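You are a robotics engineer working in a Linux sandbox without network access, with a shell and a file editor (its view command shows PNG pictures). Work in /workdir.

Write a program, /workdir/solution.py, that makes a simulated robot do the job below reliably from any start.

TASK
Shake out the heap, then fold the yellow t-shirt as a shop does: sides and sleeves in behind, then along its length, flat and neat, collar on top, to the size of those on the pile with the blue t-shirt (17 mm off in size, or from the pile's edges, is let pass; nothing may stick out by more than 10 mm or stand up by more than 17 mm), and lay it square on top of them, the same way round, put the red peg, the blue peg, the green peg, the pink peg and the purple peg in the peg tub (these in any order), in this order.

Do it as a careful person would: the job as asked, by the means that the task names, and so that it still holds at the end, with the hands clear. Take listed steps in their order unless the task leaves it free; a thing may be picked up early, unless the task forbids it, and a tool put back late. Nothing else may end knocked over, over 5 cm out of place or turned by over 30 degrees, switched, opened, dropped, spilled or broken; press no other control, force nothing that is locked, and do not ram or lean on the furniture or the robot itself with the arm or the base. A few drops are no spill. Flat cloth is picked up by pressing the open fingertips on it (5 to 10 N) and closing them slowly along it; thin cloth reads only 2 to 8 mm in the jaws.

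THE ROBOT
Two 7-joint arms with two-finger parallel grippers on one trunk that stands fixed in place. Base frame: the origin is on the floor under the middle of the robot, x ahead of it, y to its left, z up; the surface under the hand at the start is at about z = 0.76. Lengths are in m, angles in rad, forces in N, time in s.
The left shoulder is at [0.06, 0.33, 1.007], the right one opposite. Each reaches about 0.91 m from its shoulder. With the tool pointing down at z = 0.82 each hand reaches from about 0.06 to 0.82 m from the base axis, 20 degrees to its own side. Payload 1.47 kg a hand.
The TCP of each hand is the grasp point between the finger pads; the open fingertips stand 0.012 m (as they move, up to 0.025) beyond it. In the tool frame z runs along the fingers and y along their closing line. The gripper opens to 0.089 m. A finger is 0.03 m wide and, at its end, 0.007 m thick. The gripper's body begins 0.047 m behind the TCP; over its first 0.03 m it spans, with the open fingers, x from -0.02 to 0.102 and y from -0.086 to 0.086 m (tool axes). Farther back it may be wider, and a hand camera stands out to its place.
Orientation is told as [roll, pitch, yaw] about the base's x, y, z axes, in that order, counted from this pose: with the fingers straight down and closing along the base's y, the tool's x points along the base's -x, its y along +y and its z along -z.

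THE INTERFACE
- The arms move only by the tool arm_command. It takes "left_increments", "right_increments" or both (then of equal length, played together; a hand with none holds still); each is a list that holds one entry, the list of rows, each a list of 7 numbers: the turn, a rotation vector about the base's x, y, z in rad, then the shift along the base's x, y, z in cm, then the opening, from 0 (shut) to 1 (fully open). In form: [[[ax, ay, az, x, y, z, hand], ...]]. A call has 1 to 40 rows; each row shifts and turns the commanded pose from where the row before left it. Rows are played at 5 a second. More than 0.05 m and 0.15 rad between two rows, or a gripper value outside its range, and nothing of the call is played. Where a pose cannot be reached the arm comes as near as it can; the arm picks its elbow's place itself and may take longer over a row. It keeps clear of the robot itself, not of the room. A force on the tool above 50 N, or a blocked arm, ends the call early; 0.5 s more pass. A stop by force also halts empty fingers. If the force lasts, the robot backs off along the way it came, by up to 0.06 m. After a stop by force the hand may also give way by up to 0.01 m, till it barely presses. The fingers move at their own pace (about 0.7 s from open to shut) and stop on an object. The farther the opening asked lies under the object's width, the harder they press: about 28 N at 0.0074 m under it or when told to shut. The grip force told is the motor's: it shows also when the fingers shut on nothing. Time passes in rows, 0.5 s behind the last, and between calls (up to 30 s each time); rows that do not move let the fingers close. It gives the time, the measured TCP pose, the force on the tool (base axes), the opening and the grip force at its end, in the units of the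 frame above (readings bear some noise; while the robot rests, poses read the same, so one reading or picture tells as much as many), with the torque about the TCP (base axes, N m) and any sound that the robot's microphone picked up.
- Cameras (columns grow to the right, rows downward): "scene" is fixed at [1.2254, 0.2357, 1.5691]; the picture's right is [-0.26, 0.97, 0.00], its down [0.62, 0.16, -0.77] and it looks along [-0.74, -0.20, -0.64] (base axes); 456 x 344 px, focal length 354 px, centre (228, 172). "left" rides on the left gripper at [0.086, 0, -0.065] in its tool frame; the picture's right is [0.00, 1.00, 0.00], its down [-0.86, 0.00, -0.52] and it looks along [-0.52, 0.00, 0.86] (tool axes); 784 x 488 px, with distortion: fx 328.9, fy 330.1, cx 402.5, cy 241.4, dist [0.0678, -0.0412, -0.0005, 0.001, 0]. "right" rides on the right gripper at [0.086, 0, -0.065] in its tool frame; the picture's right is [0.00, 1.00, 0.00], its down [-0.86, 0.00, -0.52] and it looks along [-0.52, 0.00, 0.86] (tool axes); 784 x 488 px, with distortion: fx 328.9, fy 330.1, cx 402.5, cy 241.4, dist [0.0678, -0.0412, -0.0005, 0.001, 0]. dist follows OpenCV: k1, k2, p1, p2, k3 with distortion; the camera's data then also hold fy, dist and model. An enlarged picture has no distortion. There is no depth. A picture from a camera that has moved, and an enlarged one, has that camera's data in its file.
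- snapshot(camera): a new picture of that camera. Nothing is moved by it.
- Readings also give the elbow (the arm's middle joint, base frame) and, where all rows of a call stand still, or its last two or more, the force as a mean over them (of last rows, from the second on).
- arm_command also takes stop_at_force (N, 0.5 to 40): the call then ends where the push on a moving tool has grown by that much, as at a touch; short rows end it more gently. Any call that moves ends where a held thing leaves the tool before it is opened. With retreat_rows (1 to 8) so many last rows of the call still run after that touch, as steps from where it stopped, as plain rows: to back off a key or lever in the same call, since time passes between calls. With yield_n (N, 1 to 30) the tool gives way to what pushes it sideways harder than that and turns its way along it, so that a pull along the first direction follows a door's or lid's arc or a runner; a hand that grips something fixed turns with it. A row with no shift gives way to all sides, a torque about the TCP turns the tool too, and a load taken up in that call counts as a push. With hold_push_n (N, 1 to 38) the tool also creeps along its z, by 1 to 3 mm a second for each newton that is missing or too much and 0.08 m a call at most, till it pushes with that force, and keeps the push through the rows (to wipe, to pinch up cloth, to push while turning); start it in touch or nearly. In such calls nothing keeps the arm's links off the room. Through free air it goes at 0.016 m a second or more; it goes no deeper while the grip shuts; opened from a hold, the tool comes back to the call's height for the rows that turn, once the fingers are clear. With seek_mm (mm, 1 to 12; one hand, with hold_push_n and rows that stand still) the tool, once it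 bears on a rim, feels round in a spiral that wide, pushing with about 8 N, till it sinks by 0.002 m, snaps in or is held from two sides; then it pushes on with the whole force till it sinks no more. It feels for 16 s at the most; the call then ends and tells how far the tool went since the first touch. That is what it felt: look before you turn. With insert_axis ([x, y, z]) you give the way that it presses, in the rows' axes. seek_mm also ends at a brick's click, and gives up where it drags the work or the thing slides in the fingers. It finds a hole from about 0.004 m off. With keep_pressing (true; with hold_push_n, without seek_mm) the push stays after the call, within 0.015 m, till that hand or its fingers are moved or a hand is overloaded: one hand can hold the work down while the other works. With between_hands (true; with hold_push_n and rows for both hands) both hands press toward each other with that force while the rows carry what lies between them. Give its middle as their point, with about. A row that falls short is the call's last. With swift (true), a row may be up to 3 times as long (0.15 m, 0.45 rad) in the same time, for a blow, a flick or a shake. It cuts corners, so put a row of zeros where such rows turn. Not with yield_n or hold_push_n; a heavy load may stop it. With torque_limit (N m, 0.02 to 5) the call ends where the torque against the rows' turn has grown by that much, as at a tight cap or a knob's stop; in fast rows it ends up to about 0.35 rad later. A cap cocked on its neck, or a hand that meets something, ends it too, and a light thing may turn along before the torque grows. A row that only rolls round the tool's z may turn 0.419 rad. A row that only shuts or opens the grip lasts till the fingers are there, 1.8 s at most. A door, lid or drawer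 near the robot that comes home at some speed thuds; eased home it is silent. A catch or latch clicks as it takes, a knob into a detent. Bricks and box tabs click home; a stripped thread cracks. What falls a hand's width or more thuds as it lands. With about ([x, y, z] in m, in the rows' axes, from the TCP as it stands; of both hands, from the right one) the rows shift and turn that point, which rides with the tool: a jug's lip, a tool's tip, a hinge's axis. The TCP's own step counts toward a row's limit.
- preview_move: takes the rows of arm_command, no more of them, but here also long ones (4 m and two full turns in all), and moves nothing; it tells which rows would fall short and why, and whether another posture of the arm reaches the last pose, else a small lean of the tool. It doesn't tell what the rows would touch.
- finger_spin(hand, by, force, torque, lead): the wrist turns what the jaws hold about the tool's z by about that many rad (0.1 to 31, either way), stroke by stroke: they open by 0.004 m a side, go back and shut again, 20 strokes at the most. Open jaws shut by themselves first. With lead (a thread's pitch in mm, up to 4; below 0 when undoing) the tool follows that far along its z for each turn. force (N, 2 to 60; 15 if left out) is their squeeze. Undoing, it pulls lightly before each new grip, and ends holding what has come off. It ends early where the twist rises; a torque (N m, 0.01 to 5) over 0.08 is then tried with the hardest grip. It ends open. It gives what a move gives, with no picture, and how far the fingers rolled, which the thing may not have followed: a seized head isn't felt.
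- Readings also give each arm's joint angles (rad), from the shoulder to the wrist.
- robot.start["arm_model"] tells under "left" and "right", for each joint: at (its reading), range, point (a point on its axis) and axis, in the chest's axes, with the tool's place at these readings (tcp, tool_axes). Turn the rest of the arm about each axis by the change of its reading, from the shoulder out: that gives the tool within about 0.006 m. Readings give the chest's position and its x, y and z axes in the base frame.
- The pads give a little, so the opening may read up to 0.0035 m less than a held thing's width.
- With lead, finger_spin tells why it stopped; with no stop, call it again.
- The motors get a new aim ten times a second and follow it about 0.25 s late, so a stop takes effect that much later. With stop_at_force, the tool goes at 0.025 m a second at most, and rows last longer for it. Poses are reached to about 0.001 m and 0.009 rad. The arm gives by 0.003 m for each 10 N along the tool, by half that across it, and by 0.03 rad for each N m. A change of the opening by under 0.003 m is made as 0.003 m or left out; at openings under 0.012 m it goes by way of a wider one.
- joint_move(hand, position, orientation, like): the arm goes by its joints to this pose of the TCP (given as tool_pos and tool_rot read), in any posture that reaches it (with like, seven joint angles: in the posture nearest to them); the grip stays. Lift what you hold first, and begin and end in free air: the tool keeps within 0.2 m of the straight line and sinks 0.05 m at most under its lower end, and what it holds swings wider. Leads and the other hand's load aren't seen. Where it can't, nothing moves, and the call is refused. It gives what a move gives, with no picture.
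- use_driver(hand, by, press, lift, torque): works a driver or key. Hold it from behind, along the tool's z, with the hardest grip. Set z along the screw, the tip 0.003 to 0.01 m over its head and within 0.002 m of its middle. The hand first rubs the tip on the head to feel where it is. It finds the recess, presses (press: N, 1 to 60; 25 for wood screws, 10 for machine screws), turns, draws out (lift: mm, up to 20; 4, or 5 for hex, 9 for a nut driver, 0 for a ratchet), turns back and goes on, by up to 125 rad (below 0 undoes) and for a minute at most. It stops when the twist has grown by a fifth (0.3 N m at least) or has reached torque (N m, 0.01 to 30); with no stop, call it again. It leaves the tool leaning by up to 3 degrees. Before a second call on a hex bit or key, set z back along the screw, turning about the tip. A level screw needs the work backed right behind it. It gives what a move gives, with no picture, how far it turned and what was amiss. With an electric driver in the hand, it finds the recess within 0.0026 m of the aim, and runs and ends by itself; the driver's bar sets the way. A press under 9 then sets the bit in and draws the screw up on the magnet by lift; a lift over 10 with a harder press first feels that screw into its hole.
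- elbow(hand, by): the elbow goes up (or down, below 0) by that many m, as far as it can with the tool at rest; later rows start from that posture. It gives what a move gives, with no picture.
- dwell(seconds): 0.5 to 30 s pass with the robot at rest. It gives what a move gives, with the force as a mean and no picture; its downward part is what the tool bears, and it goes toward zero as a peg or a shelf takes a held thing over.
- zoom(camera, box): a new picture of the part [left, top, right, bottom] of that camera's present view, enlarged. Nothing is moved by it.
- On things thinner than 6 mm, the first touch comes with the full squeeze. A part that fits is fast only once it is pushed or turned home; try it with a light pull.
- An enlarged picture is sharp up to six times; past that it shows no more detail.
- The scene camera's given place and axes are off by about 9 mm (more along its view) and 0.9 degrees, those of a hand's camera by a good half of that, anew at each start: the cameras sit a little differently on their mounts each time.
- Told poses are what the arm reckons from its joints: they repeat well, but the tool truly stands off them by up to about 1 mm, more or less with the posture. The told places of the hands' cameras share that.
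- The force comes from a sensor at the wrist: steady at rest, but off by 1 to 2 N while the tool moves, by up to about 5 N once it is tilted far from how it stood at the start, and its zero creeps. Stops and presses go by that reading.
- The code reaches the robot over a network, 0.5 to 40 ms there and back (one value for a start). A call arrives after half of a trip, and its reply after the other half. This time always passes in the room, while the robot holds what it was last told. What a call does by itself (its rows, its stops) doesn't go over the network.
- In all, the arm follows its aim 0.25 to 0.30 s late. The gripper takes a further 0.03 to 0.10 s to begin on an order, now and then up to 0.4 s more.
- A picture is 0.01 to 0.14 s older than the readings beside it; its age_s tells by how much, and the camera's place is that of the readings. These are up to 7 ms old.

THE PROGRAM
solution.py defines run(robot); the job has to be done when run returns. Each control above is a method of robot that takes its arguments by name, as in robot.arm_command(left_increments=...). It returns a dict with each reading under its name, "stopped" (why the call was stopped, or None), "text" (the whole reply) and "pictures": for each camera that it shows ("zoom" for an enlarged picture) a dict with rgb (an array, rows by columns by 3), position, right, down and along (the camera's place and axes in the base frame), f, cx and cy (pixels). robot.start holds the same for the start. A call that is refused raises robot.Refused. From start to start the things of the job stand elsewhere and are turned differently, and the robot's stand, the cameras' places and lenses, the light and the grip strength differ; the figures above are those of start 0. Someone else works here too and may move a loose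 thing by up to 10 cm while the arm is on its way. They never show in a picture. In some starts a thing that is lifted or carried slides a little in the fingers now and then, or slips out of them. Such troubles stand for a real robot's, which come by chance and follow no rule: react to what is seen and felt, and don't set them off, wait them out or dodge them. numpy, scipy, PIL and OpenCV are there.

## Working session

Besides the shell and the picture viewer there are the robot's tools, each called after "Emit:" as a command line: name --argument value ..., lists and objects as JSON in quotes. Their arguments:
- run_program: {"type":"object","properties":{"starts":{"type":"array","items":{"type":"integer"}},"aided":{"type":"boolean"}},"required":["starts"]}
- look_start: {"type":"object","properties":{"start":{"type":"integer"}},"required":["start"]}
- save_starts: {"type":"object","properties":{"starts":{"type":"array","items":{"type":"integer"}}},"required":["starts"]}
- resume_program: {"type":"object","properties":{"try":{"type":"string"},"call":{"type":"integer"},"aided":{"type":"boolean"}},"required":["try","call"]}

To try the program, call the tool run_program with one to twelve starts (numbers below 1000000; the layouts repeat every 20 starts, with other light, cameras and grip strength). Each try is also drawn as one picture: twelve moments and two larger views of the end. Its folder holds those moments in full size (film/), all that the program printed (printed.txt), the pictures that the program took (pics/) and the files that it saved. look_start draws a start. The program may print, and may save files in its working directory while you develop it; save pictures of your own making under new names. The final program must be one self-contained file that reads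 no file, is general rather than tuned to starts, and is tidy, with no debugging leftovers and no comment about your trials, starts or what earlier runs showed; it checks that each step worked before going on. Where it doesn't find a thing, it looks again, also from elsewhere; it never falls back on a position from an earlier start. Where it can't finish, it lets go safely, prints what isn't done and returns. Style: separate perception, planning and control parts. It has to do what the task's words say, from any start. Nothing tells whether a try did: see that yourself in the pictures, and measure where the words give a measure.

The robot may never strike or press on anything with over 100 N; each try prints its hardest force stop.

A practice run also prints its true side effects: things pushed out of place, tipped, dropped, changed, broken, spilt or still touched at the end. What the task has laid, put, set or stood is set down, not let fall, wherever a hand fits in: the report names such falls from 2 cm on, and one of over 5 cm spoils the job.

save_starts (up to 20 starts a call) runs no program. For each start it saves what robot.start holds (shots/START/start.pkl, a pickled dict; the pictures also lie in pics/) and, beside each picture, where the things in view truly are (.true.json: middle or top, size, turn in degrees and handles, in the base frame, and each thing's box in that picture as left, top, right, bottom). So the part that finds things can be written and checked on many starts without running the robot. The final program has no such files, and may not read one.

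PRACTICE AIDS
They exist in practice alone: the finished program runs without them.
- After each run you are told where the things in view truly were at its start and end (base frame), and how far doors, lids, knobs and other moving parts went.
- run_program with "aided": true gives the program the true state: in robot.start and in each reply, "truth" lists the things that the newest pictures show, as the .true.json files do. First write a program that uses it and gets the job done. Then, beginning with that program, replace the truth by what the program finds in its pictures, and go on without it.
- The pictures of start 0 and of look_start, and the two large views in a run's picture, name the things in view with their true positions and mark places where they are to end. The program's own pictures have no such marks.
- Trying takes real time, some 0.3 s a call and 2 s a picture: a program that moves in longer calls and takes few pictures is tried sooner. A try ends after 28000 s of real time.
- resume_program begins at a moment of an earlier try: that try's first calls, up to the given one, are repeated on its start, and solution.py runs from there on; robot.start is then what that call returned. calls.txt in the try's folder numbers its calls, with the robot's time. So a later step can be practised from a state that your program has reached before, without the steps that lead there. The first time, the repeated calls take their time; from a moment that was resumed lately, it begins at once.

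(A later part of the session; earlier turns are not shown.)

```bash
cd /workdir; cat src/h_job.py
```

```text
# ---------------------------------------------------------------- the job: the t-shirt


class ShirtJob:
    """Brings the shirt step by step from a heap to the pile, choosing each step from a new look at it."""

    def __init__(self, arms, look):
        self.arms, self.look = arms, look
        self.size = look.pile()
        self.folds = 0
        self.steps = []

    def run(self):
        """Tells whether the shirt has come to lie folded on the pile."""
        while len(self.steps) < 22:
            try:
                if self.advance(self.look.cloth(TABLE_Z + 0.004 + 0.003 * self.folds, None if self.steps else 0.4)):
                    return True
            except Trouble as trouble:
                note('TROUBLE', trouble)
                self.steps.append('trouble')
                self.let_go()
        return False

    def advance(self, cloth):
        collar = find_collar(cloth)
        sides, face_up = [], False
        if self.steps and collar.neck_error < 0.0023 and abs(collar.half_width - NECK_HALF) < 0.007:
            sides = [side for side in (find_side(cloth, collar, sign) for sign in (1, -1)) if side]
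            face_up = lies_face_up(cloth, collar.frame)
        note('STATE', self.folds, 'area', cloth.area, 'neck', collar.neck_error, collar.half_width, 'up', face_up, [(s.sign, s.clean, round(s.error, 4)) for s in sides])
        if face_up and self.folds == 2 and (ends := plan_length_fold(cloth, collar, self.size)):
            self.steps.append('stack')
            return self.stack(ends)
        if face_up and self.folds > 0 and (fold := plan_second_fold(cloth, collar, sides, self.size.width)):
            self.steps.append('second fold')
            self.fold_second_side(*fold)
            return False
        self.folds = 0
        if face_up and (fold := plan_first_fold(collar, sides, self.size.width)):
            self.steps.append('first fold')
            self.fold_first_side(*fold, collar)
        elif self.steps[-3:] != ['side'] * 3 and (ends := plan_side_hold(cloth, collar, sides)):
            self.steps.append('side')
            self.spread_from_side(ends, collar)
        elif self.steps and self.steps[-2:] != ['hem'] * 2 and (ends := plan_hem_hold(cloth)):
            self.steps.append('hem')
            self.spread_from_hem(ends)
        else:
            tip = plan_pick_up(cloth, self.steps.count('shake'))
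            self.steps.append('shake')
            self.hang_from(cloth.within(tip, 0.022))
            self.take_low_end()
            self.shake_and_spread()
        return False

    # -- shaking out

    def hang_from(self, spot):
        """Picks the shirt up at a spot and lets it hang from the left hand."""
        arms = self.arms
        note('HANG', spot)
        arms.level_wrist('right', self.side_view(SHOULDER['right'][:2] + 0.7 * heading(10), 0, TABLE_Z + 0.38))
        arms.pinch({'left': plan_pinch('left', spot, free_yaw('left', spot), 0.05)}, clearance=0.12)
        place = vec(self.look.edge + 0.14, 0.25)
        yaw = free_yaw('left', place)
        arms.move(left=[hover('left', arms.pose['left'], 0.1),
                        reaching('left', vec(*place, TABLE_Z + 0.36), yaw, 0, tilts=range(20, 86))])
        arms.move(step=0.03, settle=3, left=reaching('left', vec(*place, TABLE_Z + 0.68), yaw, 0, tilts=[62]),
                  right=self.side_view(place, 0, TABLE_Z + 0.34))
        arms.check_hold(['left'])

    @staticmethod
    def side_view(place, swing, height):
        """The right hand's pose for seeing the end of a cloth that hangs over a place, down to a height."""
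        way = azimuth('right', place) + swing
        return camera_pose(vec(*(place - 0.26 * heading(way)), height + 0.11), way - 180, 80)

    def sight_low_end(self, holder):
        picture = self.arms.picture('right')
        return picture.origin, find_low_end(picture, holder)

    def take_low_end(self):
        """Grips the lowest end of the hanging shirt with the right hand."""
        arms = self.arms
        holder = arms.fingertips('left')
        way = azimuth('right', holder)
        origin, ray = self.sight_low_end(holder)
        height = origin[2] + ray[2] * norm(holder[:2] - origin[:2]) / norm(ray[:2])
        for _ in range(2):
            sights = []
            for swing in (28, 0):
                pose = self.side_view(holder[:2], swing, max(height, TABLE_Z + 0.14))
                if abs(arms.reading['right_joint angles'][2]) > 1.2:
                    arms.level_wrist('right', pose)
                arms.move(settle=2, right=pose)
                sights += self.sight_low_end(holder)
            end, miss = closest_approach(*sights)
            note('low end', end, 'from holder', end - holder, 'miss', miss, 'gap', arms.gap('left'))
            if norm(end[:2] - holder[:2]) > 0.15 or end[2] < TABLE_Z + 0.1:
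                continue
            grip = make_pose(end + (0, 0, 0.022 + abs(miss) / 2), way - 180, FULL_GAP, 88, way)
            arms.move(step=0.035, right=[altered(grip, -0.09 * vec(*heading(way), 0)), grip])
            arms.move(right=altered(arms.pose['right'], gap=0.0))
            if arms.holds('right'):
                return
            arms.move(right=altered(grip, -0.09 * vec(*heading(way), 0)))
        raise Trouble('the right hand missed the low end')

    def shake_and_spread(self):
        """Stretches the shirt between the hands, shakes it and trails it down on to the table."""
        arms, edge = self.arms, self.look.edge
        length = norm(arms.fingertips('left') - arms.pose['right'][:3]) - 0.005
        note('length', length, arms.gap('left'), arms.gap('right'))
        low = self.look.limit + max(0.03, 0.24 - length / 2)

        def pair(x, z):
            return {'left': reaching('left', vec(edge + x, low + length, TABLE_Z + z), 170, 0),
                    'right': reaching('right', vec(edge + x, low, TABLE_Z + z), -120, 0)}

        way = azimuth('right', arms.pose['right'])
        upright = make_pose(arms.pose['right'][:3] + vec(*(-0.08 * heading(way)), 0.04), way - 180, 0, 15, way)
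        beside = upright[:3] + 0.9 * length * unit(vec(0.1, 0.8, 0.6))
        arms.move(left=[reaching('left', beside, 170, 0, tilts=range(35, 86)), pair(0.09, 0.46)['left']],
                  right=[upright, pair(0.09, 0.46)['right']])
        arms.shake()
        path = [pair(0.05, 0.36), pair(0.07, 0.28), pair(0.31, 0.05), pair(0.36, 0.04)]
        arms.move(**{hand: [poses[hand] for poses in path] for hand in HANDS})
        arms.move(**{hand: altered(arms.pose[hand], gap=0.05) for hand in HANDS})

    def let_go(self):
        """Lowers whatever cloth is in the hands on to the free part of the table and opens them."""
        arms, edge, middle = self.arms, self.look.edge, self.look.limit + 0.22
        high = [hand for hand in HANDS if arms.holds(hand) and arms.pose[hand][2] > TABLE_Z + 0.07]
        try:
            for hand in HANDS:
                if high and hand not in high:
                    arms.move(**{hand: altered(arms.pose[hand], gap=0.05)})
                    arms.move(**{hand: self.look.way_up(hand, vec(edge + 0.12, 0.2 + 0.42 * SIDE[hand]), 0.5)})
            waypoints = {}
            for hand in high:
                y = middle + (0.13 * SIDE[hand] if len(high) == 2 else 0)
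                yaw = free_yaw(hand, vec(edge + 0.25, y))
                height = max(arms.pose[hand][2], TABLE_Z + 0.3)
                waypoints[hand] = [hover(hand, arms.pose[hand], height - arms.pose[hand][2]),
                                   reaching(hand, vec(edge + 0.14, y, height - 0.05), yaw, 0),
                                   reaching(hand, vec(edge + 0.33, y, TABLE_Z + 0.06), yaw, 0)]
            if waypoints:
                arms.move(**waypoints)
        except Trouble as trouble:
            note('TROUBLE in let_go', trouble)
        arms.play({hand: [altered(arms.pose[hand], gap=max(0.05, arms.pose[hand][7]))] for hand in HANDS})

    # -- holding a line of the shirt

    def take(self, hold, gap=0.04, anchor=(0, 0)):
        self.arms.pinch(hold.pinches(gap, anchor=anchor))
        hold.set_ends({hand: self.arms.fingertips(hand)[:2] for hand in HANDS})
        note('TAKE', self.steps[-1], hold.ends['left'], hold.ends['right'], 'span', hold.span, 'gaps', self.arms.gap('left'), self.arms.gap('right'))

    def lift(self, hold, centre, angle, height):
        self.arms.move(**hold.path([(hold.centre, hold.angle, TABLE_Z + 0.05),
                                    ((hold.centre + centre) / 2, (hold.angle + angle) / 2, TABLE_Z + 0.65 * height),
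                                    (centre, angle, TABLE_Z + height)]))
        self.arms.check_hold()

    def trail(self, hold, lay, hang):
        """Lays the hanging shirt down by drawing it over the table, and lets go of it."""
        def stations(*steps):
            return hold.path([(lay.end - lay.way * back, lay.angle, TABLE_Z + height) for back, height in steps])

        self.arms.move(step=0.035, settle=3, **stations((hang, hang + 0.03)))
        self.arms.check_hold()
        self.arms.move(step=0.035, **stations((hang, hang - 0.01), (0.08, 0.06), (0.025, 0.015), (0.0, 0.008)))
        self.arms.release(lay.way)

    def spread_from_hem(self, ends):
        """Shakes the shirt by its hem and lays it out with the collar toward the robot."""
        edge, middle = self.look.edge, self.look.limit + 0.21
        hold = LineHold(ends, vec(edge + 0.25, middle), 90)
        self.take(hold)
        self.lift(hold, vec(edge + 0.12, middle), 90, 0.52)
        self.arms.shake()
        self.trail(hold, Lay(vec(edge + 0.435, middle), 90, vec(1, 0)), 0.41)

    def spread_from_side(self, ends, collar):
        """Shakes the shirt by one side and lays it out face up, so that the other side lies smooth."""
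        edge, middle = self.look.edge, self.look.limit + 0.22
        hold = LineHold(ends, vec(edge + 0.22, middle), 90)
        self.take(hold)
        hold.span += np.clip(0.36 - hold.span, 0, 0.02)
        top = vec(edge + 0.16, middle, TABLE_Z + 0.45)
        self.lift(hold, top[:2], 90, top[2] - TABLE_Z)
        self.arms.shake()
        forward = -1 if hangs_facing(self.arms.picture('scene'), top, vec(0, 1)) else 1
        note('forward', forward)
        self.trail(hold, plan_lay(edge, self.look.limit, collar_side(ends, collar), forward, 0.375), 0.36)

    # -- folding

    def fold_first_side(self, ends, outward, collar):
        """Lifts the shirt by the fold line and lays it down over the side that hangs from that line."""
        collar_at = collar_side(ends, collar)
        forward = np.sign(normal(ends['right'] - ends['left']) @ outward)
        lay = plan_lay(self.look.edge, self.look.limit, collar_at, forward, 0.305, 90 - 12 * collar_at)
        hold = LineHold(ends, lay.end, lay.angle)
        self.take(hold, anchor=-outward)
        self.lift(hold, lay.end - 0.32 * lay.way, lay.angle, 0.35)
        self.trail(hold, lay, 0.32)
        self.folds = 1

    def fold_second_side(self, ends, outward):
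        """Lifts the fold line just far enough for the side to swing in under it."""
        hold = LineHold(ends, (ends['left'] + ends['right']) / 2, 90)
        self.take(hold, anchor=-outward)

        def stations(*steps):
            return hold.path([(hold.centre - outward * back, hold.angle, TABLE_Z + height) for back, height in steps])

        self.arms.move(step=0.03, settle=2, **stations((0.015, 0.04), (0.09, 0.125), (0.135, 0.145)))
        self.arms.check_hold()
        self.arms.move(step=0.025, **stations((0.075, 0.06), (0.025, 0.015), (0.0, 0.008)))
        self.arms.release(outward)
        self.folds = 2

    def stack(self, ends):
        """Lifts the strip by its middle and lays it on the pile, the hem's half under the collar's."""
        arms = self.arms
        pile = self.look.pile()
        top = self.look.pile_level + 0.011
        ahead = -pile.frame.down
        end, angle = pile.frame.at(pile.length - 0.02, 0), bearing(ahead) + 90
        note('PILE', pile.frame.at(pile.length / 2, 0), bearing(ahead), pile.length, pile.width, top)

        def stations(*steps):
            return [(end + ahead * back, angle, top + height) for back, height in steps]

        hold = LineHold(ends, end, angle)
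        self.take(hold, gap=0.05)
        arms.move(step=0.03, settle=3, **hold.path([(hold.centre, hold.angle, TABLE_Z + 0.05),
                                                    (hold.centre, 0.75 * hold.angle + 0.25 * angle, TABLE_Z + 0.29),
                                                    *stations((0.245, 0.255))]))
        arms.check_hold()
        note('gaps', arms.gap('left'), arms.gap('right')); arms.robot.zoom(camera='scene', box=[70, 60, 270, 250])
        arms.move(step=0.025, **hold.path(stations((0.24, 0.225), (0.215, 0.175), (0.07, 0.06), (0.02, 0.022), (0.0, 0.016))))
        arms.release(-ahead)
        self.folds = 0
        self.look.stand_clear()
        picture = self.look.view_from('right', pile.frame.at(pile.length / 2, 0) - (0.02, 0), 0.36)
        misfit = misfit_on_pile(find_cloth(picture, self.look.edge, top + 0.01), pile)
        note('MISFIT', misfit)
        inspect(self, pile, top)
        return True
```

```bash
cd /workdir; cat src/a_head.py src/b_see.py src/c_shirt.py
```

```text
"""Shake out and fold the yellow t-shirt, lay it on the pile, then put the pegs in the tub."""
import itertools
from collections import namedtuple

import cv2
import numpy as np
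from scipy import ndimage
from scipy.optimize import least_squares
from scipy.spatial.transform import Rotation

TABLE_Z = 0.76
HANDS = ('left', 'right')
SIDE = {'left': 1, 'right': -1}
SHOULDER = {'left': np.array([0.06, 0.33, 1.007]), 'right': np.array([0.06, -0.33, 1.007])}
FULL_GAP = 0.089
CAMERA_MOUNT = np.array([0.086, 0.0, -0.065])
CAMERA_TILT = 31.0
TOOL_DOWN = np.diag([-1.0, 1.0, -1.0])

# The cut of the t-shirt.
NECK_HALF = 0.053
BODY_HALF = 0.157
BODY_LENGTH = 0.43

# The other things; hues are in degrees.
PILE_HUES = (188, 222)
TUB_HUES = (141, 180)
PEG_HUES = {'red': (353, 374), 'blue': (208, 236), 'green': (95, 138), 'pink': (318, 351), 'purple': (252, 300)}
TUB_HEIGHT = 0.05
PEG_LENGTH = 0.074


class Trouble(Exception):
    """A step did not go as planned."""


def vec(*values):
    return np.array(values, float)


def norm(v):
    return float(np.linalg.norm(v))


def unit(v):
    return np.asarray(v, float) / (norm(v) + 1e-12)


def heading(degrees):
    return vec(np.cos(np.radians(degrees)), np.sin(np.radians(degrees)))


def bearing(v):
    return float(np.degrees(np.arctan2(v[1], v[0])))


def normal(v):
    """The vector turned a quarter turn anticlockwise."""
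    return vec(-v[1], v[0])


def nearest_angle(angle, reference, period=360.0):
    return reference + (angle - reference + period / 2) % period - period / 2


# ---------------------------------------------------------------- perception: cameras


class Picture:
    """A camera's picture, with the correction of its mount and its white applied."""

    def __init__(self, data, mount=np.zeros(6), white=np.ones(3)):
        self.rgb = np.ascontiguousarray(data['rgb'], np.uint8)
        self.white = white
        axes = np.array([data['right'], data['down'], data['along']], float).T
        self.origin = np.array(data['position'], float) + axes @ mount[:3]
        self.axes = axes @ Rotation.from_rotvec(mount[3:]).as_matrix()
        self.lens = np.array([[data['f'], 0, data['cx'] - 0.5],
                              [0, data.get('fy', data['f']), data['cy'] - 0.5], [0, 0, 1]])
        self.dist = np.array(data.get('dist', np.zeros(5)), float)

    def project(self, points):
        local = (np.asarray(points, float) - self.origin) @ self.axes
        depth = np.maximum(local[..., 2], 1e-3)
        x, y = local[..., 0] / depth, local[..., 1] / depth
        r2 = x * x + y * y
        k1, k2, p1, p2, k3 = self.dist
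        radial = 1 + r2 * (k1 + r2 * (k2 + r2 * k3))
        u = self.lens[0, 0] * (x * radial + 2 * p1 * x * y + p2 * (r2 + 2 * x * x)) + self.lens[0, 2]
        v = self.lens[1, 1] * (y * radial + p1 * (r2 + 2 * y * y) + 2 * p2 * x * y) + self.lens[1, 2]
        return np.where((r2 < 2.3)[..., None], np.stack([u, v], -1), -1e4)

    def local_rays(self, pixels):
        flat = cv2.undistortPoints(np.asarray(pixels, float).reshape(-1, 1, 2), self.lens, self.dist)
        rays = np.c_[flat.reshape(-1, 2), np.ones(len(flat))]
        return rays / np.linalg.norm(rays, axis=1)[:, None]

    def sample(self, points):
        """White-balanced colours at a grid of points in the room; black outside the picture."""
        pixels = self.project(points).astype(np.float32)
        colours = cv2.remap(self.rgb, pixels[..., 0], pixels[..., 1], cv2.INTER_LINEAR)
        return (colours / self.white).astype(np.float32)


class TopView:
    """A picture redrawn on a level plane: rows run along x, columns along y."""

    def __init__(self, picture, low, high, z=TABLE_Z, step=0.001):
        self.low, self.step, self.z = np.asarray(low, float), step, z
        x, y = np.meshgrid(np.arange(low[0], high[0], step), np.arange(low[1], high[1], step), indexing='ij')
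        self.points = np.dstack([x, y])
        self.colours = picture.sample(np.dstack([x, y, np.full_like(x, z)]))

    def outline(self, mask):
        """The anticlockwise outer contour of a one-piece mask, in metres."""
        contours, _ = cv2.findContours(mask.astype(np.uint8), cv2.RETR_EXTERNAL, cv2.CHAIN_APPROX_NONE)
        points = self.low + self.step * max(contours, key=cv2.contourArea)[:, 0, ::-1]
        return points if cv2.contourArea(points.astype(np.float32), True) > 0 else points[::-1]

    def at(self, image, points):
        index = (np.asarray(points) - self.low) / self.step
        return ndimage.map_coordinates(image, np.moveaxis(index, -1, 0), order=1, mode='nearest')


def closest_approach(origin_a, rays_a, origin_b, rays_b):
    """Where pairs of unit rays come nearest: the midpoints and the signed gaps."""
    base = origin_b - origin_a
    cross = np.cross(rays_a, rays_b)
    square = np.maximum((cross ** 2).sum(-1), 1e-12)
    along_a = (np.cross(base, rays_b) * cross).sum(-1) / square
    along_b = (np.cross(base, rays_a) * cross).sum(-1) / square
    middle = (origin_a + rays_a * along_a[..., None] + origin_b + rays_b * along_b[..., None]) / 2
    return middle, (base * cross).sum(-1) / np.sqrt(square)


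def calibrate_mount(shots):
    """The shift and turn of a hand camera on its mount that make its pictures of the table agree."""
    pictures = [Picture(shot) for shot in shots]
    sift = cv2.SIFT_create(nfeatures=2500, contrastThreshold=0.015)
    features = [sift.detectAndCompute(cv2.cvtColor(p.rgb, cv2.COLOR_RGB2GRAY), None) for p in pictures]
    pairs = []
    for i, j in itertools.combinations(range(len(shots)), 2):
        if min(len(features[i][0]), len(features[j][0])) < 10:
            continue
        matches = [best for best, second in cv2.BFMatcher().knnMatch(features[i][1], features[j][1], k=2)
                   if best.distance < 0.75 * second.distance]
        if not matches:
            continue
        a, b = pictures[i], pictures[j]
        rays_a = a.local_rays([features[i][0][m.queryIdx].pt for m in matches])
        rays_b = b.local_rays([features[j][0][m.trainIdx].pt for m in matches])
        points, gaps = closest_approach(a.origin, rays_a @ a.axes.T, b.origin, rays_b @ b.axes.T)
        good = (np.abs(gaps) < 0.03) & (np.abs(points[:, 2] - TABLE_Z - 0.04) < 0.11)
        pairs.append((i, j, rays_a[good], rays_b[good]))

    def residuals(scaled):
        placed = [Picture(shot, scaled * spread) for shot in shots]
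        gaps = [closest_approach(placed[i].origin, rays_a @ placed[i].axes.T,
                                 placed[j].origin, rays_b @ placed[j].axes.T)[1]
                for i, j, rays_a, rays_b in pairs]
        return np.concatenate([np.concatenate(gaps) / tolerance, scaled])

    spread = vec(0.004, 0.004, 0.004, 0.007, 0.007, 0.007)
    scaled = np.zeros(6)
    if sum(len(pair[2]) for pair in pairs) >= 25:
        for tolerance in (0.004, 0.0015, 0.0007):
            scaled = least_squares(residuals, scaled, loss='cauchy').x
    return scaled * spread


def table_white(shot, centre):
    """The colour of the table, which is the commonest pale colour round a point of it."""
    colours = TopView(Picture(shot), centre - (0.15, 0.25), centre + (0.2, 0.25), step=0.004).colours.reshape(-1, 3)
    pale = colours[(colours.min(1) > 0.62 * colours.max(1)) & (colours.max(1) > 60)]
    bright = pale[pale[:, 1] >= np.percentile(pale[:, 1], 30)]
    return np.median(bright, 0)


# ---------------------------------------------------------------- perception: colours and shapes


def is_yellow(colours):
    red, green, blue = np.moveaxis(colours + 0.004, -1, 0)
    return (red > 0.16) & (blue < 0.72 * green) & (blue < 0.56 * red) & (green > 0.58 * red) & (green < 0.93 * red)


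def is_table(colours):
    return (colours.min(-1) > 0.82 * colours.max(-1)) & (colours[..., 1] > 0.45)


def has_hue(colours, hues, saturation=0.28):
    hue, vivid, value = np.moveaxis(cv2.cvtColor(colours, cv2.COLOR_RGB2HSV), -1, 0)
    return ((hue - hues[0]) % 360 <= hues[1] - hues[0]) & (vivid > saturation) & (value > 0.1)


def pieces(mask, least=1):
    """The connected pieces of a mask, largest first."""
    count, labels, stats, _ = cv2.connectedComponentsWithStats(mask.astype(np.uint8), connectivity=4)
    order = sorted(range(1, count), key=lambda i: -stats[i, cv2.CC_STAT_AREA])
    return [labels == i for i in order if stats[i, cv2.CC_STAT_AREA] >= least]


def opened(mask, size):
    kernel = cv2.getStructuringElement(cv2.MORPH_ELLIPSE, (size, size))
    return cv2.morphologyEx(mask.astype(np.uint8), cv2.MORPH_OPEN, kernel) > 0


def closed(mask, size):
    return ~opened(~mask, size)


class Shape:
    """One piece of a top view."""

    def __init__(self, view, mask):
        self.view = view
        self.mask = ndimage.binary_fill_holes(mask)
        self.outline = view.outline(self.mask)
        inside, outside = ndimage.distance_transform_edt(self.mask), ndimage.distance_transform_edt(~self.mask)
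        self.depth = view.step * (inside - outside)
        self.area = self.mask.sum() * view.step ** 2
        self.centre = view.points[self.mask].mean(0)

    def depth_at(self, points):
        """How far points lie inside the outline; below zero outside it."""
        return self.view.at(self.depth, points)

    def extreme(self, direction):
        return self.outline[np.argmax(self.outline @ direction)]

    def nearest(self, point):
        return self.outline[np.argmin(np.linalg.norm(self.outline - point, axis=1))]

    def within(self, tip, depth):
        """The point that far inside the shape from a point of its outline."""
        near = self.mask & (np.linalg.norm(self.view.points - tip, axis=-1) < 2 * depth)
        return tip + depth * unit(self.view.points[near].mean(0) - tip)


# ---------------------------------------------------------------- perception: the table


def find_table_edge(picture):
    """The x of the table's near edge in front of the left arm."""
    view = TopView(picture, (0.1, 0.0), (0.6, 0.45), step=0.002)
    found = pieces(opened(is_table(view.colours), 5), 5000)
    if not found:
        raise Trouble('the table is not in view')
    seen = found[0].any(0)
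    return float(np.median(view.points[found[0].argmax(0)[seen], 0, 0]))


def find_free_limit(picture, edge):
    """The least y at which the table is clear of the things that stand before the right arm."""
    view = TopView(picture, (edge + 0.04, -0.3), (edge + 0.44, 0.06), TABLE_Z + 0.01, step=0.002)
    things = pieces(opened(has_hue(view.colours, (0, 360), 0.24), 5), 500)
    return max([-0.07] + [view.points[thing][:, 1].max() for thing in things]) + 0.025


# ---------------------------------------------------------------- perception: the t-shirt

Collar = namedtuple('Collar', 'frame half_width neck_error shoulder_error')
Side = namedtuple('Side', 'sign tip frame clean error')
Panel = namedtuple('Panel', 'frame length width waver')


class Frame:
    """Coordinates on the shirt: s down from the middle between the neck points, t across."""

    def __init__(self, origin, down):
        self.origin, self.down, self.across = np.asarray(origin, float), unit(down), normal(unit(down))

    def at(self, s, t):
        return self.origin + np.multiply.outer(s, self.down) + np.multiply.outer(t, self.across)

    def of(self, points):
        offset = np.asarray(points) - self.origin
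        return offset @ self.down, offset @ self.across


def rms(misfits):
    return float(np.sqrt(np.mean(np.minimum(np.abs(misfits), 0.012) ** 2)))


def find_cloth(picture, edge, z=TABLE_Z + 0.004):
    view = TopView(picture, (edge - 0.03, -0.45), (edge + 0.495, 0.78), z)
    found = pieces(opened(is_yellow(view.colours), 3), 4000)
    if not found:
        raise Trouble('the yellow t-shirt is not in view')
    vivid = view.colours[..., 2] < 0.42 * view.colours[..., 0]
    return Shape(view, max(found, key=lambda piece: (piece & vivid).sum()))


def hanging_view(picture, top, across, half_width, drop):
    """The points and colours of an upright plane that hangs from a point."""
    heights, offsets = np.meshgrid(np.arange(top[2] - drop, top[2] - 0.02, 0.0015),
                                   np.arange(-half_width, half_width, 0.0015), indexing='ij')
    points = np.dstack([top[:2] + offsets[..., None] * across, heights])
    return points, picture.sample(points)


def find_low_end(picture, holder):
    """The ray from the camera to the lowest end of the cloth that hangs from a point."""
    points, colours = hanging_view(picture, holder, normal(unit(holder[:2] - picture.origin[:2])), 0.14, 0.62)
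    heights = points[..., 2]
    found = pieces(opened(is_yellow(colours) & (colours[..., 2] < 0.45 * colours[..., 0]), 3), 150)
    if not found:
        raise Trouble('the hanging t-shirt is not in view')
    cloth = max(found[:3], key=lambda piece: (heights[piece] - heights.min()).sum())
    lowest = heights[cloth].min()
    end = points[cloth & (heights < lowest + 0.025)].mean(0)
    end[2] = lowest
    return unit(end - picture.origin)


def printed_area(colours, cloth):
    """How many pixels of a filled mask of the cloth show the print that is on its front."""
    marks = opened(cloth & ~is_yellow(colours) & (colours.max(-1) > 0.3), 5)
    return int(marks.sum())


def hangs_facing(picture, top, across):
    """Whether the shirt that hangs from a line shows its front to a camera."""
    _, colours = hanging_view(picture, top, across, 0.25, 0.3)
    found = pieces(opened(is_yellow(colours), 3), 2000)
    return bool(found) and printed_area(colours, ndimage.binary_fill_holes(found[0])) > 60


def lies_face_up(cloth, frame):
    s, t = frame.of(cloth.view.points)
    return printed_area(cloth.view.colours, cloth.mask & (np.abs(s - 0.15) < 0.08) & (np.abs(t) < 0.09)) > 500


def find_collar(cloth):
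    """The stretch of the outline that best fits a neckline with a shoulder beside it.

    The errors are in metres; those of the shoulders are keyed by the sign of t.
    """
    share = np.linspace(-1, 1, 13)
    beyond = vec(0.006, 0.015, 0.03, 0.045, 0.06, 0.075, 0.09)
    fall = np.interp(beyond, (0, 0.015, 0.082, 0.132), (0, 0.012, 0.046, 0.075))
    probes = vec(-0.004, 0.004)[:, None]

    def misfit(frame, half):
        def along(s, t):
            return (cloth.depth_at(frame.at(s + probes, t + 0 * probes)) - 0.85 * probes).ravel()
        return (along(0.015 * (1 - share ** 2), half * share),
                {side: along(fall, side * (half + beyond)) for side in (1, -1)})

    def cost(frame, half):
        neck, shoulders = misfit(frame, half)
        better, worse = sorted(rms(values) for values in shoulders.values())
        return 1.5 * rms(neck) + better + 0.15 * worse

    def frame_of(x):
        return Frame(x[:2], heading(np.degrees(x[2])))

    guesses = []
    outline = cloth.outline[::2]
    for i, first in enumerate(outline):
        ahead = np.roll(outline, -i, 0)[:110]
        last = ahead[np.argmax(np.linalg.norm(ahead - first, axis=1) >= 2 * NECK_HALF - 0.003)]
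        if norm(last - first) > 0:
            x = vec(*(first + last) / 2, np.radians(bearing(normal(last - first))), NECK_HALF - 0.0015)
            guesses.append((cost(frame_of(x), x[3]), x))
    fits = []
    for _, x in sorted(guesses, key=lambda guess: guess[0])[:8]:
        def residuals(x):
            neck, shoulders = misfit(frame_of(x), x[3])
            return np.r_[1.5 * neck, shoulders[1], shoulders[-1], 0.7 * (x[3] - NECK_HALF)]
        x = least_squares(residuals, x, loss='cauchy', f_scale=0.002, x_scale=(0.01, 0.01, 0.1, 0.01), max_nfev=15).x
        fits.append((cost(frame_of(x), x[3]), x))
    x = min(fits, key=lambda fit: fit[0])[1]
    neck, shoulders = misfit(frame_of(x), x[3])
    return Collar(frame_of(x), x[3], rms(neck), {side: rms(values) for side, values in shoulders.items()})


def find_side(cloth, collar, side):
    """One side of the shirt from the shoulder to the hem corner, or None where either is not seen.

    Its frame is fitted to the hem corner; it is clean when that corner and the sleeve lie spread out.
    """
    neck = collar.frame.at(0, side * collar.half_width)
    tip = cloth.extreme(collar.frame.down + 0.8 * side * collar.frame.across)
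    astray = norm(tip - collar.frame.at(BODY_LENGTH, side * BODY_HALF))
    if collar.shoulder_error[side] > 0.0033 or abs(norm(tip - neck) - 0.44) > 0.045 or astray > 0.14:
        return None
    cut = np.vstack([np.linspace((-0.15, 0), (-0.015, 0), 8), np.linspace((0, -0.015), (0, -0.09), 6)]) * (1, side)
    angle = bearing(tip - neck) - side * bearing((BODY_LENGTH, BODY_HALF - NECK_HALF))
    fit = least_squares(lambda x: cloth.depth_at(Frame(x[:2], heading(x[2])).at(*cut.T)), vec(*tip, angle),
                        loss='soft_l1', f_scale=0.003, x_scale=(0.01, 0.01, 5), max_nfev=25)
    corner = Frame(fit.x[:2], heading(fit.x[2]))
    sleeve = collar.frame.at(vec(0.10, 0.13, 0.15), side * vec(0.17, 0.205, 0.18))
    clean = (rms(fit.fun) < 0.0025 and corner.down @ collar.frame.down > 0.88
             and abs(norm(corner.origin - neck) - 0.445) < 0.03 and cloth.depth_at(sleeve).min() > 0)
    return Side(side, tip, Frame(corner.at(-BODY_LENGTH, -side * BODY_HALF), corner.down), clean, rms(fit.fun))


def fit_edge(shape, frame, side, first, last):
    """The line t(s) of the outline on one side between two values of s, and its worst departure from that."""
    s, t = frame.of(shape.outline)
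    chosen = (s > first) & (s < last) & (side * t > 0.03)
    if chosen.sum() < 20:
        raise Trouble('an edge of the t-shirt is not in view')
    line = np.polyfit(s[chosen], t[chosen], 1)
    return line, float(np.abs(t[chosen] - np.polyval(line, s[chosen])).max())


def fit_panel(shape, down):
    """The place and size of a shirt with its sides folded in, from a rough idea of its direction."""
    frame = Frame(shape.centre, down)
    for _ in range(3):
        s = frame.of(shape.outline)[0]
        edges = [fit_edge(shape, frame, side, s.min() + 0.055, s.max() - 0.025) for side in (1, -1)]
        slope, offset = (edges[0][0] + edges[1][0]) / 2
        frame = Frame(frame.at(0, offset), frame.down + slope * frame.across)
    s, t = frame.of(shape.outline)
    return Panel(Frame(frame.at(s.min(), 0), frame.down), np.ptp(s) + shape.view.step,
                 np.ptp(t) + shape.view.step, max(edge[1] for edge in edges))


def find_stitched_edges(cloth):
    """The straight stretches of the outline that are hem or cuff, longest first, each as its two ends."""
    corners = cv2.approxPolyDP((cloth.outline * 1000).astype(np.float32), 9, True)[:, 0] / 1000
    shade = cloth.view.colours[..., :2].sum(-1)
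    inset = np.round(cloth.depth * 1000)
    edges = []
    for first, last in zip(corners, np.roll(corners, -1, 0)):
        length = norm(last - first)
        s, t = Frame(first, last - first).of(cloth.view.points)
        band = (s > 0.015) & (s < length - 0.015) & (np.abs(t) < 0.035)
        rings = [shade[band & (inset == depth)] for depth in range(8, 22)]
        if length < 0.07 or min(len(ring) for ring in rings) < 10:
            continue
        profile = np.array([np.median(ring) for ring in rings])
        dips = np.minimum(profile[:-8], profile[8:]) - profile[4:-4]
        if dips.max() > 0.05 * np.median(profile):
            edges.append((first, last))
    return sorted(edges, key=lambda edge: -norm(edge[1] - edge[0]))
```

```bash
cd /workdir; cat src/c_things.py src/d_plan.py src/e_plan.py
```

```text
# ---------------------------------------------------------------- perception: pile, pegs and tub

Box = namedtuple('Box', 'centre angle length width')


def bounding_box(points):
    """The least rectangle round some points; the angle is that of its length."""
    centre, size, angle = cv2.minAreaRect((points * 1000).astype(np.float32))
    return Box(vec(*centre) / 1000, angle + 90 * (size[1] > size[0]), max(size) / 1000, min(size) / 1000)


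def right_half(picture, edge, z):
    return TopView(picture, (edge - 0.02, -0.62), (edge + 0.56, 0.12), z)


def find_blue_shirt(picture, edge, z):
    view = right_half(picture, edge, z)
    found = pieces(opened(has_hue(view.colours, PILE_HUES), 3), 15000)
    if not found:
        raise Trouble('the blue t-shirt is not in view')
    return Shape(view, found[0])


def find_pile_level(pictures, edge):
    """The height of the blue t-shirt's outline, from two pictures taken side by side above it."""
    z = TABLE_Z + 0.03
    sights = []
    for picture in pictures:
        sights += picture.origin, unit(vec(*find_blue_shirt(picture, edge, z).centre, z) - picture.origin)
    return float(closest_approach(*sights)[0][2])


def find_pile(picture, edge, z):
    """The blue t-shirt as a panel whose origin is at its collar."""
    shape = find_blue_shirt(picture, edge, z)
    box = bounding_box(shape.outline)
    ways = [heading(box.angle), -heading(box.angle)]
    collar_end = min(ways, key=lambda way: ((shape.view.points[shape.mask] - box.centre) @ way
                                            > box.length / 2 - 0.02).sum())
    return fit_panel(shape, -collar_end)


def find_tub(picture, edge):
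    view = right_half(picture, edge, TABLE_Z + TUB_HEIGHT)
    found = pieces(opened(has_hue(view.colours, TUB_HUES), 3), 700)
    if not found or found[0].sum() < 3000:
        raise Trouble('the peg tub is not in view')
    middle = view.points[found[0]].mean(0)
    points = [view.points[piece] for piece in found]
    return bounding_box(np.vstack([part for part in points if norm(part.mean(0) - middle) < 0.1]))


def find_pegs(picture, edge, z=TABLE_Z + 0.016):
    """The pegs in view, by colour."""
    view = right_half(picture, edge, z)
    pegs = {}
    for name, hues in PEG_HUES.items():
        mask = opened(closed(has_hue(view.colours, hues), 7), 3)
        boxes = [bounding_box(view.points[piece]) for piece in pieces(mask, 450)]
        boxes = [box for box in boxes if 0.055 < box.length < 0.1 and 0.01 < box.width < 0.032]
        if boxes:
            pegs[name] = min(boxes, key=lambda box: abs(box.length - PEG_LENGTH))
    return pegs


def shows_in_tub(picture, tub, name):
    """Whether some of a peg is seen within the tub's rim."""
    view = TopView(picture, tub.centre - 0.1, tub.centre + 0.1, TABLE_Z + TUB_HEIGHT)
    inside = np.abs(Frame(tub.centre, heading(tub.angle)).of(view.points)).max(0) < tub.width / 2
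    return opened(inside & has_hue(view.colours, PEG_HUES[name]), 3).sum() > 60

# ---------------------------------------------------------------- planning: poses
# A pose is a vector: TCP (3), lean as a rotation vector (3), unwrapped yaw (1), finger gap (1).

Pinch = namedtuple('Pinch', 'pose shift')


def azimuth(hand, position):
    return bearing(np.asarray(position)[:2] - SHOULDER[hand][:2])


def free_yaw(hand, position):
    """The yaw in the middle of the wrist's range: the camera faces away from the shoulder."""
    return azimuth(hand, position) + 180 * SIDE[hand]


def make_pose(position, yaw, gap, tilt=0.0, toward=0.0):
    """The fingers lean by tilt from straight down toward a bearing."""
    return np.r_[position, np.radians(tilt) * heading(toward - 90), 0.0, np.radians(yaw), gap]


def tool_axes(pose):
    return (Rotation.from_rotvec(pose[3:6]) * Rotation.from_euler('z', pose[6])).as_matrix() @ TOOL_DOWN


def altered(pose, shift=(0, 0, 0), gap=None):
    return np.r_[pose[:3] + shift, pose[3:7], pose[7] if gap is None else gap]


def finger_length(gap):
    """How far the fingertips stand beyond the TCP."""
    return 0.025 - 0.013 * (gap / FULL_GAP) ** 2


def stretch(hand, pose):
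    """The distance from the shoulder to the wrist; the arm is straight at 0.649."""
    along = tool_axes(pose)[:, 2]
    flange = pose[:3] - 0.247 * along - SHOULDER[hand]
    return norm(flange - 0.076 * unit(flange - (flange @ along) * along))


def reaching(hand, position, yaw, gap, toward=None, limit=0.615, tilts=range(0, 86)):
    """The most upright pose at a position that the arm reaches with ease."""
    toward = azimuth(hand, position) if toward is None else toward
    poses = []
    for tilt in tilts:
        poses.append(make_pose(position, yaw, gap, tilt, toward))
        if stretch(hand, poses[-1]) <= limit:
            return poses[-1]
    return min(poses, key=lambda pose: stretch(hand, pose))


def camera_pose(camera, yaw, tilt=CAMERA_TILT, gap=FULL_GAP):
    """The pose that puts the hand's camera at a point; with the default tilt it looks straight down."""
    pose = make_pose(camera, yaw, gap, tilt, yaw + 180)
    return altered(pose, -tool_axes(pose) @ CAMERA_MOUNT)


def plan_pinch(hand, centre, yaw, gap, z=TABLE_Z, anchor=(0, 0), least_tilt=0):
    """The pose with both fingertips on a surface about a point.

    With an anchor, the finger that lies in that direction stays put and the other does all the travel.
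    Leaning fingers touch with a corner, which is brought nearer to the point.
    """
    options = itertools.product((0, 15, -15, 30, -30, 45, -45), range(least_tilt, 36))
    for skew, tilt in sorted(options, key=lambda option: 0.4 * abs(option[0]) + option[1]):
        toward = nearest_angle(yaw + skew, azimuth(hand, centre), 180)
        pose = make_pose(vec(*centre, z + 0.013 * np.sin(np.radians(tilt))), yaw + skew, gap, tilt, toward)
        pose[:3] -= tool_axes(pose)[:, 2] * finger_length(gap)
        pose[:2] += 0.008 * min(1, tilt / 10) * heading(toward)
        if stretch(hand, altered(pose, (0, 0, 0.02))) <= 0.635:
            return Pinch(pose, vec(*anchor, 0) * (gap - 0.004) / 2)
    raise Trouble(f'the {hand} hand cannot reach the cloth')


class LineHold:
    """Both hands hold the ends of a line on the cloth, the fingers closing across it.

    The line's angle is the bearing from the right hand to the left one.
    """

    def __init__(self, ends, final_centre, final_angle):
        self.set_ends(ends)
        places = [(self.centre, self.angle), (final_centre, final_angle)]

        def inward(hand, twist):
            return (twist % 360 == 0) == (hand == 'left')

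        def cost(twists):
            strain = max(abs(angle + twist - free_yaw(hand, self.tip(hand, centre, angle)))
                         for hand, twist in zip(HANDS, twists) for centre, angle in places)
            return strain + 500 * (self.span < 0.25 and all(map(inward, HANDS, twists)))

        self.twist = dict(zip(HANDS, min(itertools.product(range(-540, 541, 180), repeat=2), key=cost)))
        room = np.degrees(max(0.0, 0.17 - self.span) / 0.09)
        self.lean = {hand: int(room) * inward(hand, self.twist[hand]) for hand in HANDS}

    def set_ends(self, ends):
        self.ends = ends
        self.centre = (ends['left'] + ends['right']) / 2
        self.span = norm(ends['left'] - ends['right'])
        self.angle = nearest_angle(bearing(ends['left'] - ends['right']), 90)

    def tip(self, hand, centre, angle):
        return centre + SIDE[hand] * self.span / 2 * heading(angle)

    def pinches(self, gap, z=TABLE_Z, anchor=(0, 0)):
        return {hand: plan_pinch(hand, self.ends[hand], self.angle + self.twist[hand], gap, z, anchor, self.lean[hand])
                for hand in HANDS}

    def pose(self, hand, centre, angle, z):
        """One hand's pose with its fingertips on the line, leaning as little as reach and room allow."""
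        tip = vec(*self.tip(hand, centre, angle), z)
        room = make_pose(tip, 0, 0, self.lean[hand], angle + 90 + 90 * SIDE[hand])
        for tilt in range(0, 76):
            pose = make_pose(tip, angle + self.twist[hand], 0, tilt, azimuth(hand, tip))
            pose[3:6] += room[3:6]
            pose[:3] -= tool_axes(pose)[:, 2] * finger_length(0)
            if stretch(hand, pose) <= 0.625:
                break
        return pose

    def path(self, stations):
        """Waypoints for both hands through stations of (centre, angle, fingertip height)."""
        fine = [vec(*stations[0][0], *stations[0][1:])]
        for centre, angle, z in stations[1:]:
            first, last = fine[-1], vec(*centre, angle, z)
            count = int(max(abs(last[2] - first[2]) / 15, norm((last - first)[[0, 1, 3]]) / 0.12)) + 1
            fine += [first + (last - first) * (i + 1) / count for i in range(count)]
        return {hand: [self.pose(hand, s[:2], s[2], s[3]) for s in fine] for hand in HANDS}


def interpolate(starts, waypoints, step, turn):
    """Rows of poses that take each hand through its waypoints, the hands keeping time."""
    rows = {hand: [] for hand in waypoints}
    current = {hand: starts[hand] for hand in waypoints}
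    for targets in zip(*waypoints.values()):
        changes = {hand: target - current[hand] for hand, target in zip(waypoints, targets)}
        count = max(max(norm(c[:3]) / step, (norm(c[3:6]) + abs(c[6])) / turn) for c in changes.values())
        count = max(1, int(np.ceil(count - 1e-6)))
        for hand, change in changes.items():
            rows[hand] += [altered(current[hand] + change * (i + 1) / count, gap=current[hand][7] + change[7])
                           for i in range(count)]
            current[hand] = rows[hand][-1]
    return rows


def hover(hand, pose, height):
    """A pose above another, drawn toward the shoulder if the arm would be overstretched."""
    above = altered(pose, (0, 0, height))
    while stretch(hand, above) > 0.635:
        above[:2] -= 0.003 * heading(azimuth(hand, above))
    return above



# ---------------------------------------------------------------- planning: the t-shirt

Lay = namedtuple('Lay', 'end angle way')


def awkwardness(ends):
    """How hard it is for the hands to take two points: too far to reach, or one hand under the other arm."""
    cost = 0.0
    for hand, other in (HANDS, HANDS[::-1]):
        arm = ends[other] - SHOULDER[other][:2]
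        offset = ends[hand] - SHOULDER[other][:2]
        clearance = norm(offset - arm * np.clip(offset @ arm / (arm @ arm), 0, 1))
        reach = norm(ends[hand] - SHOULDER[hand][:2])
        cost += max(0.0, 0.22 - clearance) + max(0.0, reach - 0.72) * 0.6 + max(0.0, reach - 0.8) * 3
    return cost + max(0.0, ends['right'][1] - ends['left'][1]) * 0.5


def share_out(first, second):
    """Gives two points to the two hands."""
    return min(({'left': first, 'right': second}, {'left': second, 'right': first}), key=awkwardness)


def collar_side(ends, collar):
    """1 if the left hand has the end that is nearer to the collar, else -1."""
    return SIDE[min(HANDS, key=lambda hand: norm(ends[hand] - collar.frame.origin))]


def plan_lay(edge, limit, collar_at, forward, width, angle=90):
    """Where to end trailing the shirt sideways, so that it lies as near as the free part of the table lets it.

    The shirt trails behind the hands by its width, which go away from the robot if forward is 1.
    """
    way = forward * heading(angle - 90)
    body = [(0.228, 0.0), (0.228, width - 0.18), (0.1, width), (-0.205, width - 0.085), (-0.205, 0.0)]
    offsets = np.array([collar_at * along * heading(angle) - behind * way for along, behind in body])
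    x = max(0.01 - offsets[:, 0].min(), 0.07 + 0.18 * abs(heading(angle)[0]))
    return Lay(vec(edge + x, limit - offsets[:, 1].min()), angle, way)


def plan_hem_hold(cloth):
    """The two ends of the hem, if enough of it is in view."""
    for first, last in find_stitched_edges(cloth):
        along = unit(last - first)
        if 0.2 < norm(last - first) < 0.345:
            ends = share_out(*(cloth.nearest(point) + 0.022 * normal(along)
                               for point in (first + 0.022 * along, last - 0.022 * along)))
            if awkwardness(ends) < 0.16:
                return ends
    return None


def plan_side_hold(cloth, collar, sides):
    """A shoulder and the hem corner below it."""
    options = [share_out(collar.frame.at(0.05, side.sign * 0.1), cloth.within(side.tip, 0.028)) for side in sides]
    return min((ends for ends in options if awkwardness(ends) < 0.16), key=awkwardness, default=None)


def plan_first_fold(collar, sides, width):
    """The ends of the line along which a side that lies spread out is folded in, and the way to that side."""
    options = [(share_out(collar.frame.at(0.048, side.sign * (width / 2 - 0.002)),
                          side.frame.at(BODY_LENGTH - 0.022, side.sign * (width / 2 - 0.004))),
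                side.sign * side.frame.across) for side in sides if side.clean]
    return min(options, key=lambda option: awkwardness(option[0]), default=None)


def plan_second_fold(cloth, collar, sides, width):
    """The same for the other side, measured from the first fold; None unless that fold is straight and in place."""
    for side in sides:
        hem = side.frame.at(BODY_LENGTH, 0)
        frame = Frame(collar.frame.origin, hem - collar.frame.origin)
        length = norm(hem - frame.origin)
        line, waver = fit_edge(cloth, frame, -side.sign, 0.06, length - 0.015)
        folds = -side.sign * np.polyval(line, (0.048, length - 0.022))
        note('   half', side.clean, side.error, 'length', length, 'folds', folds, 'waver', waver)
        if side.clean and waver < 0.008 and abs(folds[0] - width / 2) < 0.014 and abs(folds[1] - width / 2) < 0.022:
            return (share_out(frame.at(0.048, side.sign * (width - 0.002 - folds[0])),
                              frame.at(length - 0.022, side.sign * (width - 0.003 - folds[1]))),
                    side.sign * frame.across)
    return None


def plan_length_fold(cloth, collar, pile):
    """The ends of the line across the folded strip; None unless the strip is straight and as wide as the pile."""
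    strip = fit_panel(cloth, cloth.centre - collar.frame.origin)
    note('   strip', strip.length, strip.width, strip.waver, strip.frame.of(collar.frame.origin))
    if (abs(strip.width - pile.width) > 0.014 or strip.waver > 0.008 or abs(strip.length - BODY_LENGTH) > 0.03
            or abs(strip.frame.of(collar.frame.origin)[1]) > 0.013):
        return None
    s = pile.length
    edges = {hand: np.polyval(fit_edge(cloth, strip.frame, -SIDE[hand], s - 0.04, s + 0.04)[0], s) for hand in HANDS}
    return {hand: strip.frame.at(s, edges[hand] + 0.017 * SIDE[hand]) for hand in HANDS}


def plan_pick_up(cloth, turn):
    """A point of the outline to lift the shirt by: the end of a cuff or hem, or else a tip that stands out."""
    def handy(point):
        return norm(point - SHOULDER['left'][:2]) < 0.76

    edges = find_stitched_edges(cloth) if cloth.area > 0.04 and turn % 3 < 2 else []
    ends = [point for edge in edges for point in edge if handy(point)]
    if ends:
        return min(ends, key=lambda point: point[0])
    tips = [cloth.extreme(heading(angle)) for angle in range(0, 360, 20)]
    tips = sorted([tip for tip in tips if handy(tip)] or tips, key=lambda tip: -norm(tip - cloth.centre))
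    apart = [tip for tip in tips if norm(tip - tips[0]) > 0.1]
    return apart[0] if turn % 2 and apart else tips[0]


def misfit_on_pile(cloth, pile):
    """By how much the shirt's outline passes each edge of the pile: collar, fold and the two sides."""
    s, t = pile.frame.of(cloth.outline)
    return vec(-s.min(), s.max() - pile.length, t.max() - pile.width / 2, -t.min() - pile.width / 2)


# ---------------------------------------------------------------- planning: the pegs


def peg_pose(centre, angle, z, gap):
    """The right hand's pose with its fingertips at a height, closing across a peg."""
    return reaching('right', vec(*centre, z + finger_length(gap)), nearest_angle(angle, -115, 180), gap, limit=0.63)


def is_in_tub(tub, point):
    return np.abs(Frame(tub.centre, heading(tub.angle)).of(point)).max() < tub.width / 2


def place_in_tub(tub, count):
    """Where the next peg goes, and which way it lies: three side by side, the others on top."""
    angle = nearest_angle(tub.angle, 90, 90)
    return tub.centre + (-0.025, 0.025, 0.0, -0.012, 0.012)[count % 5] * heading(angle - 90), angle
```

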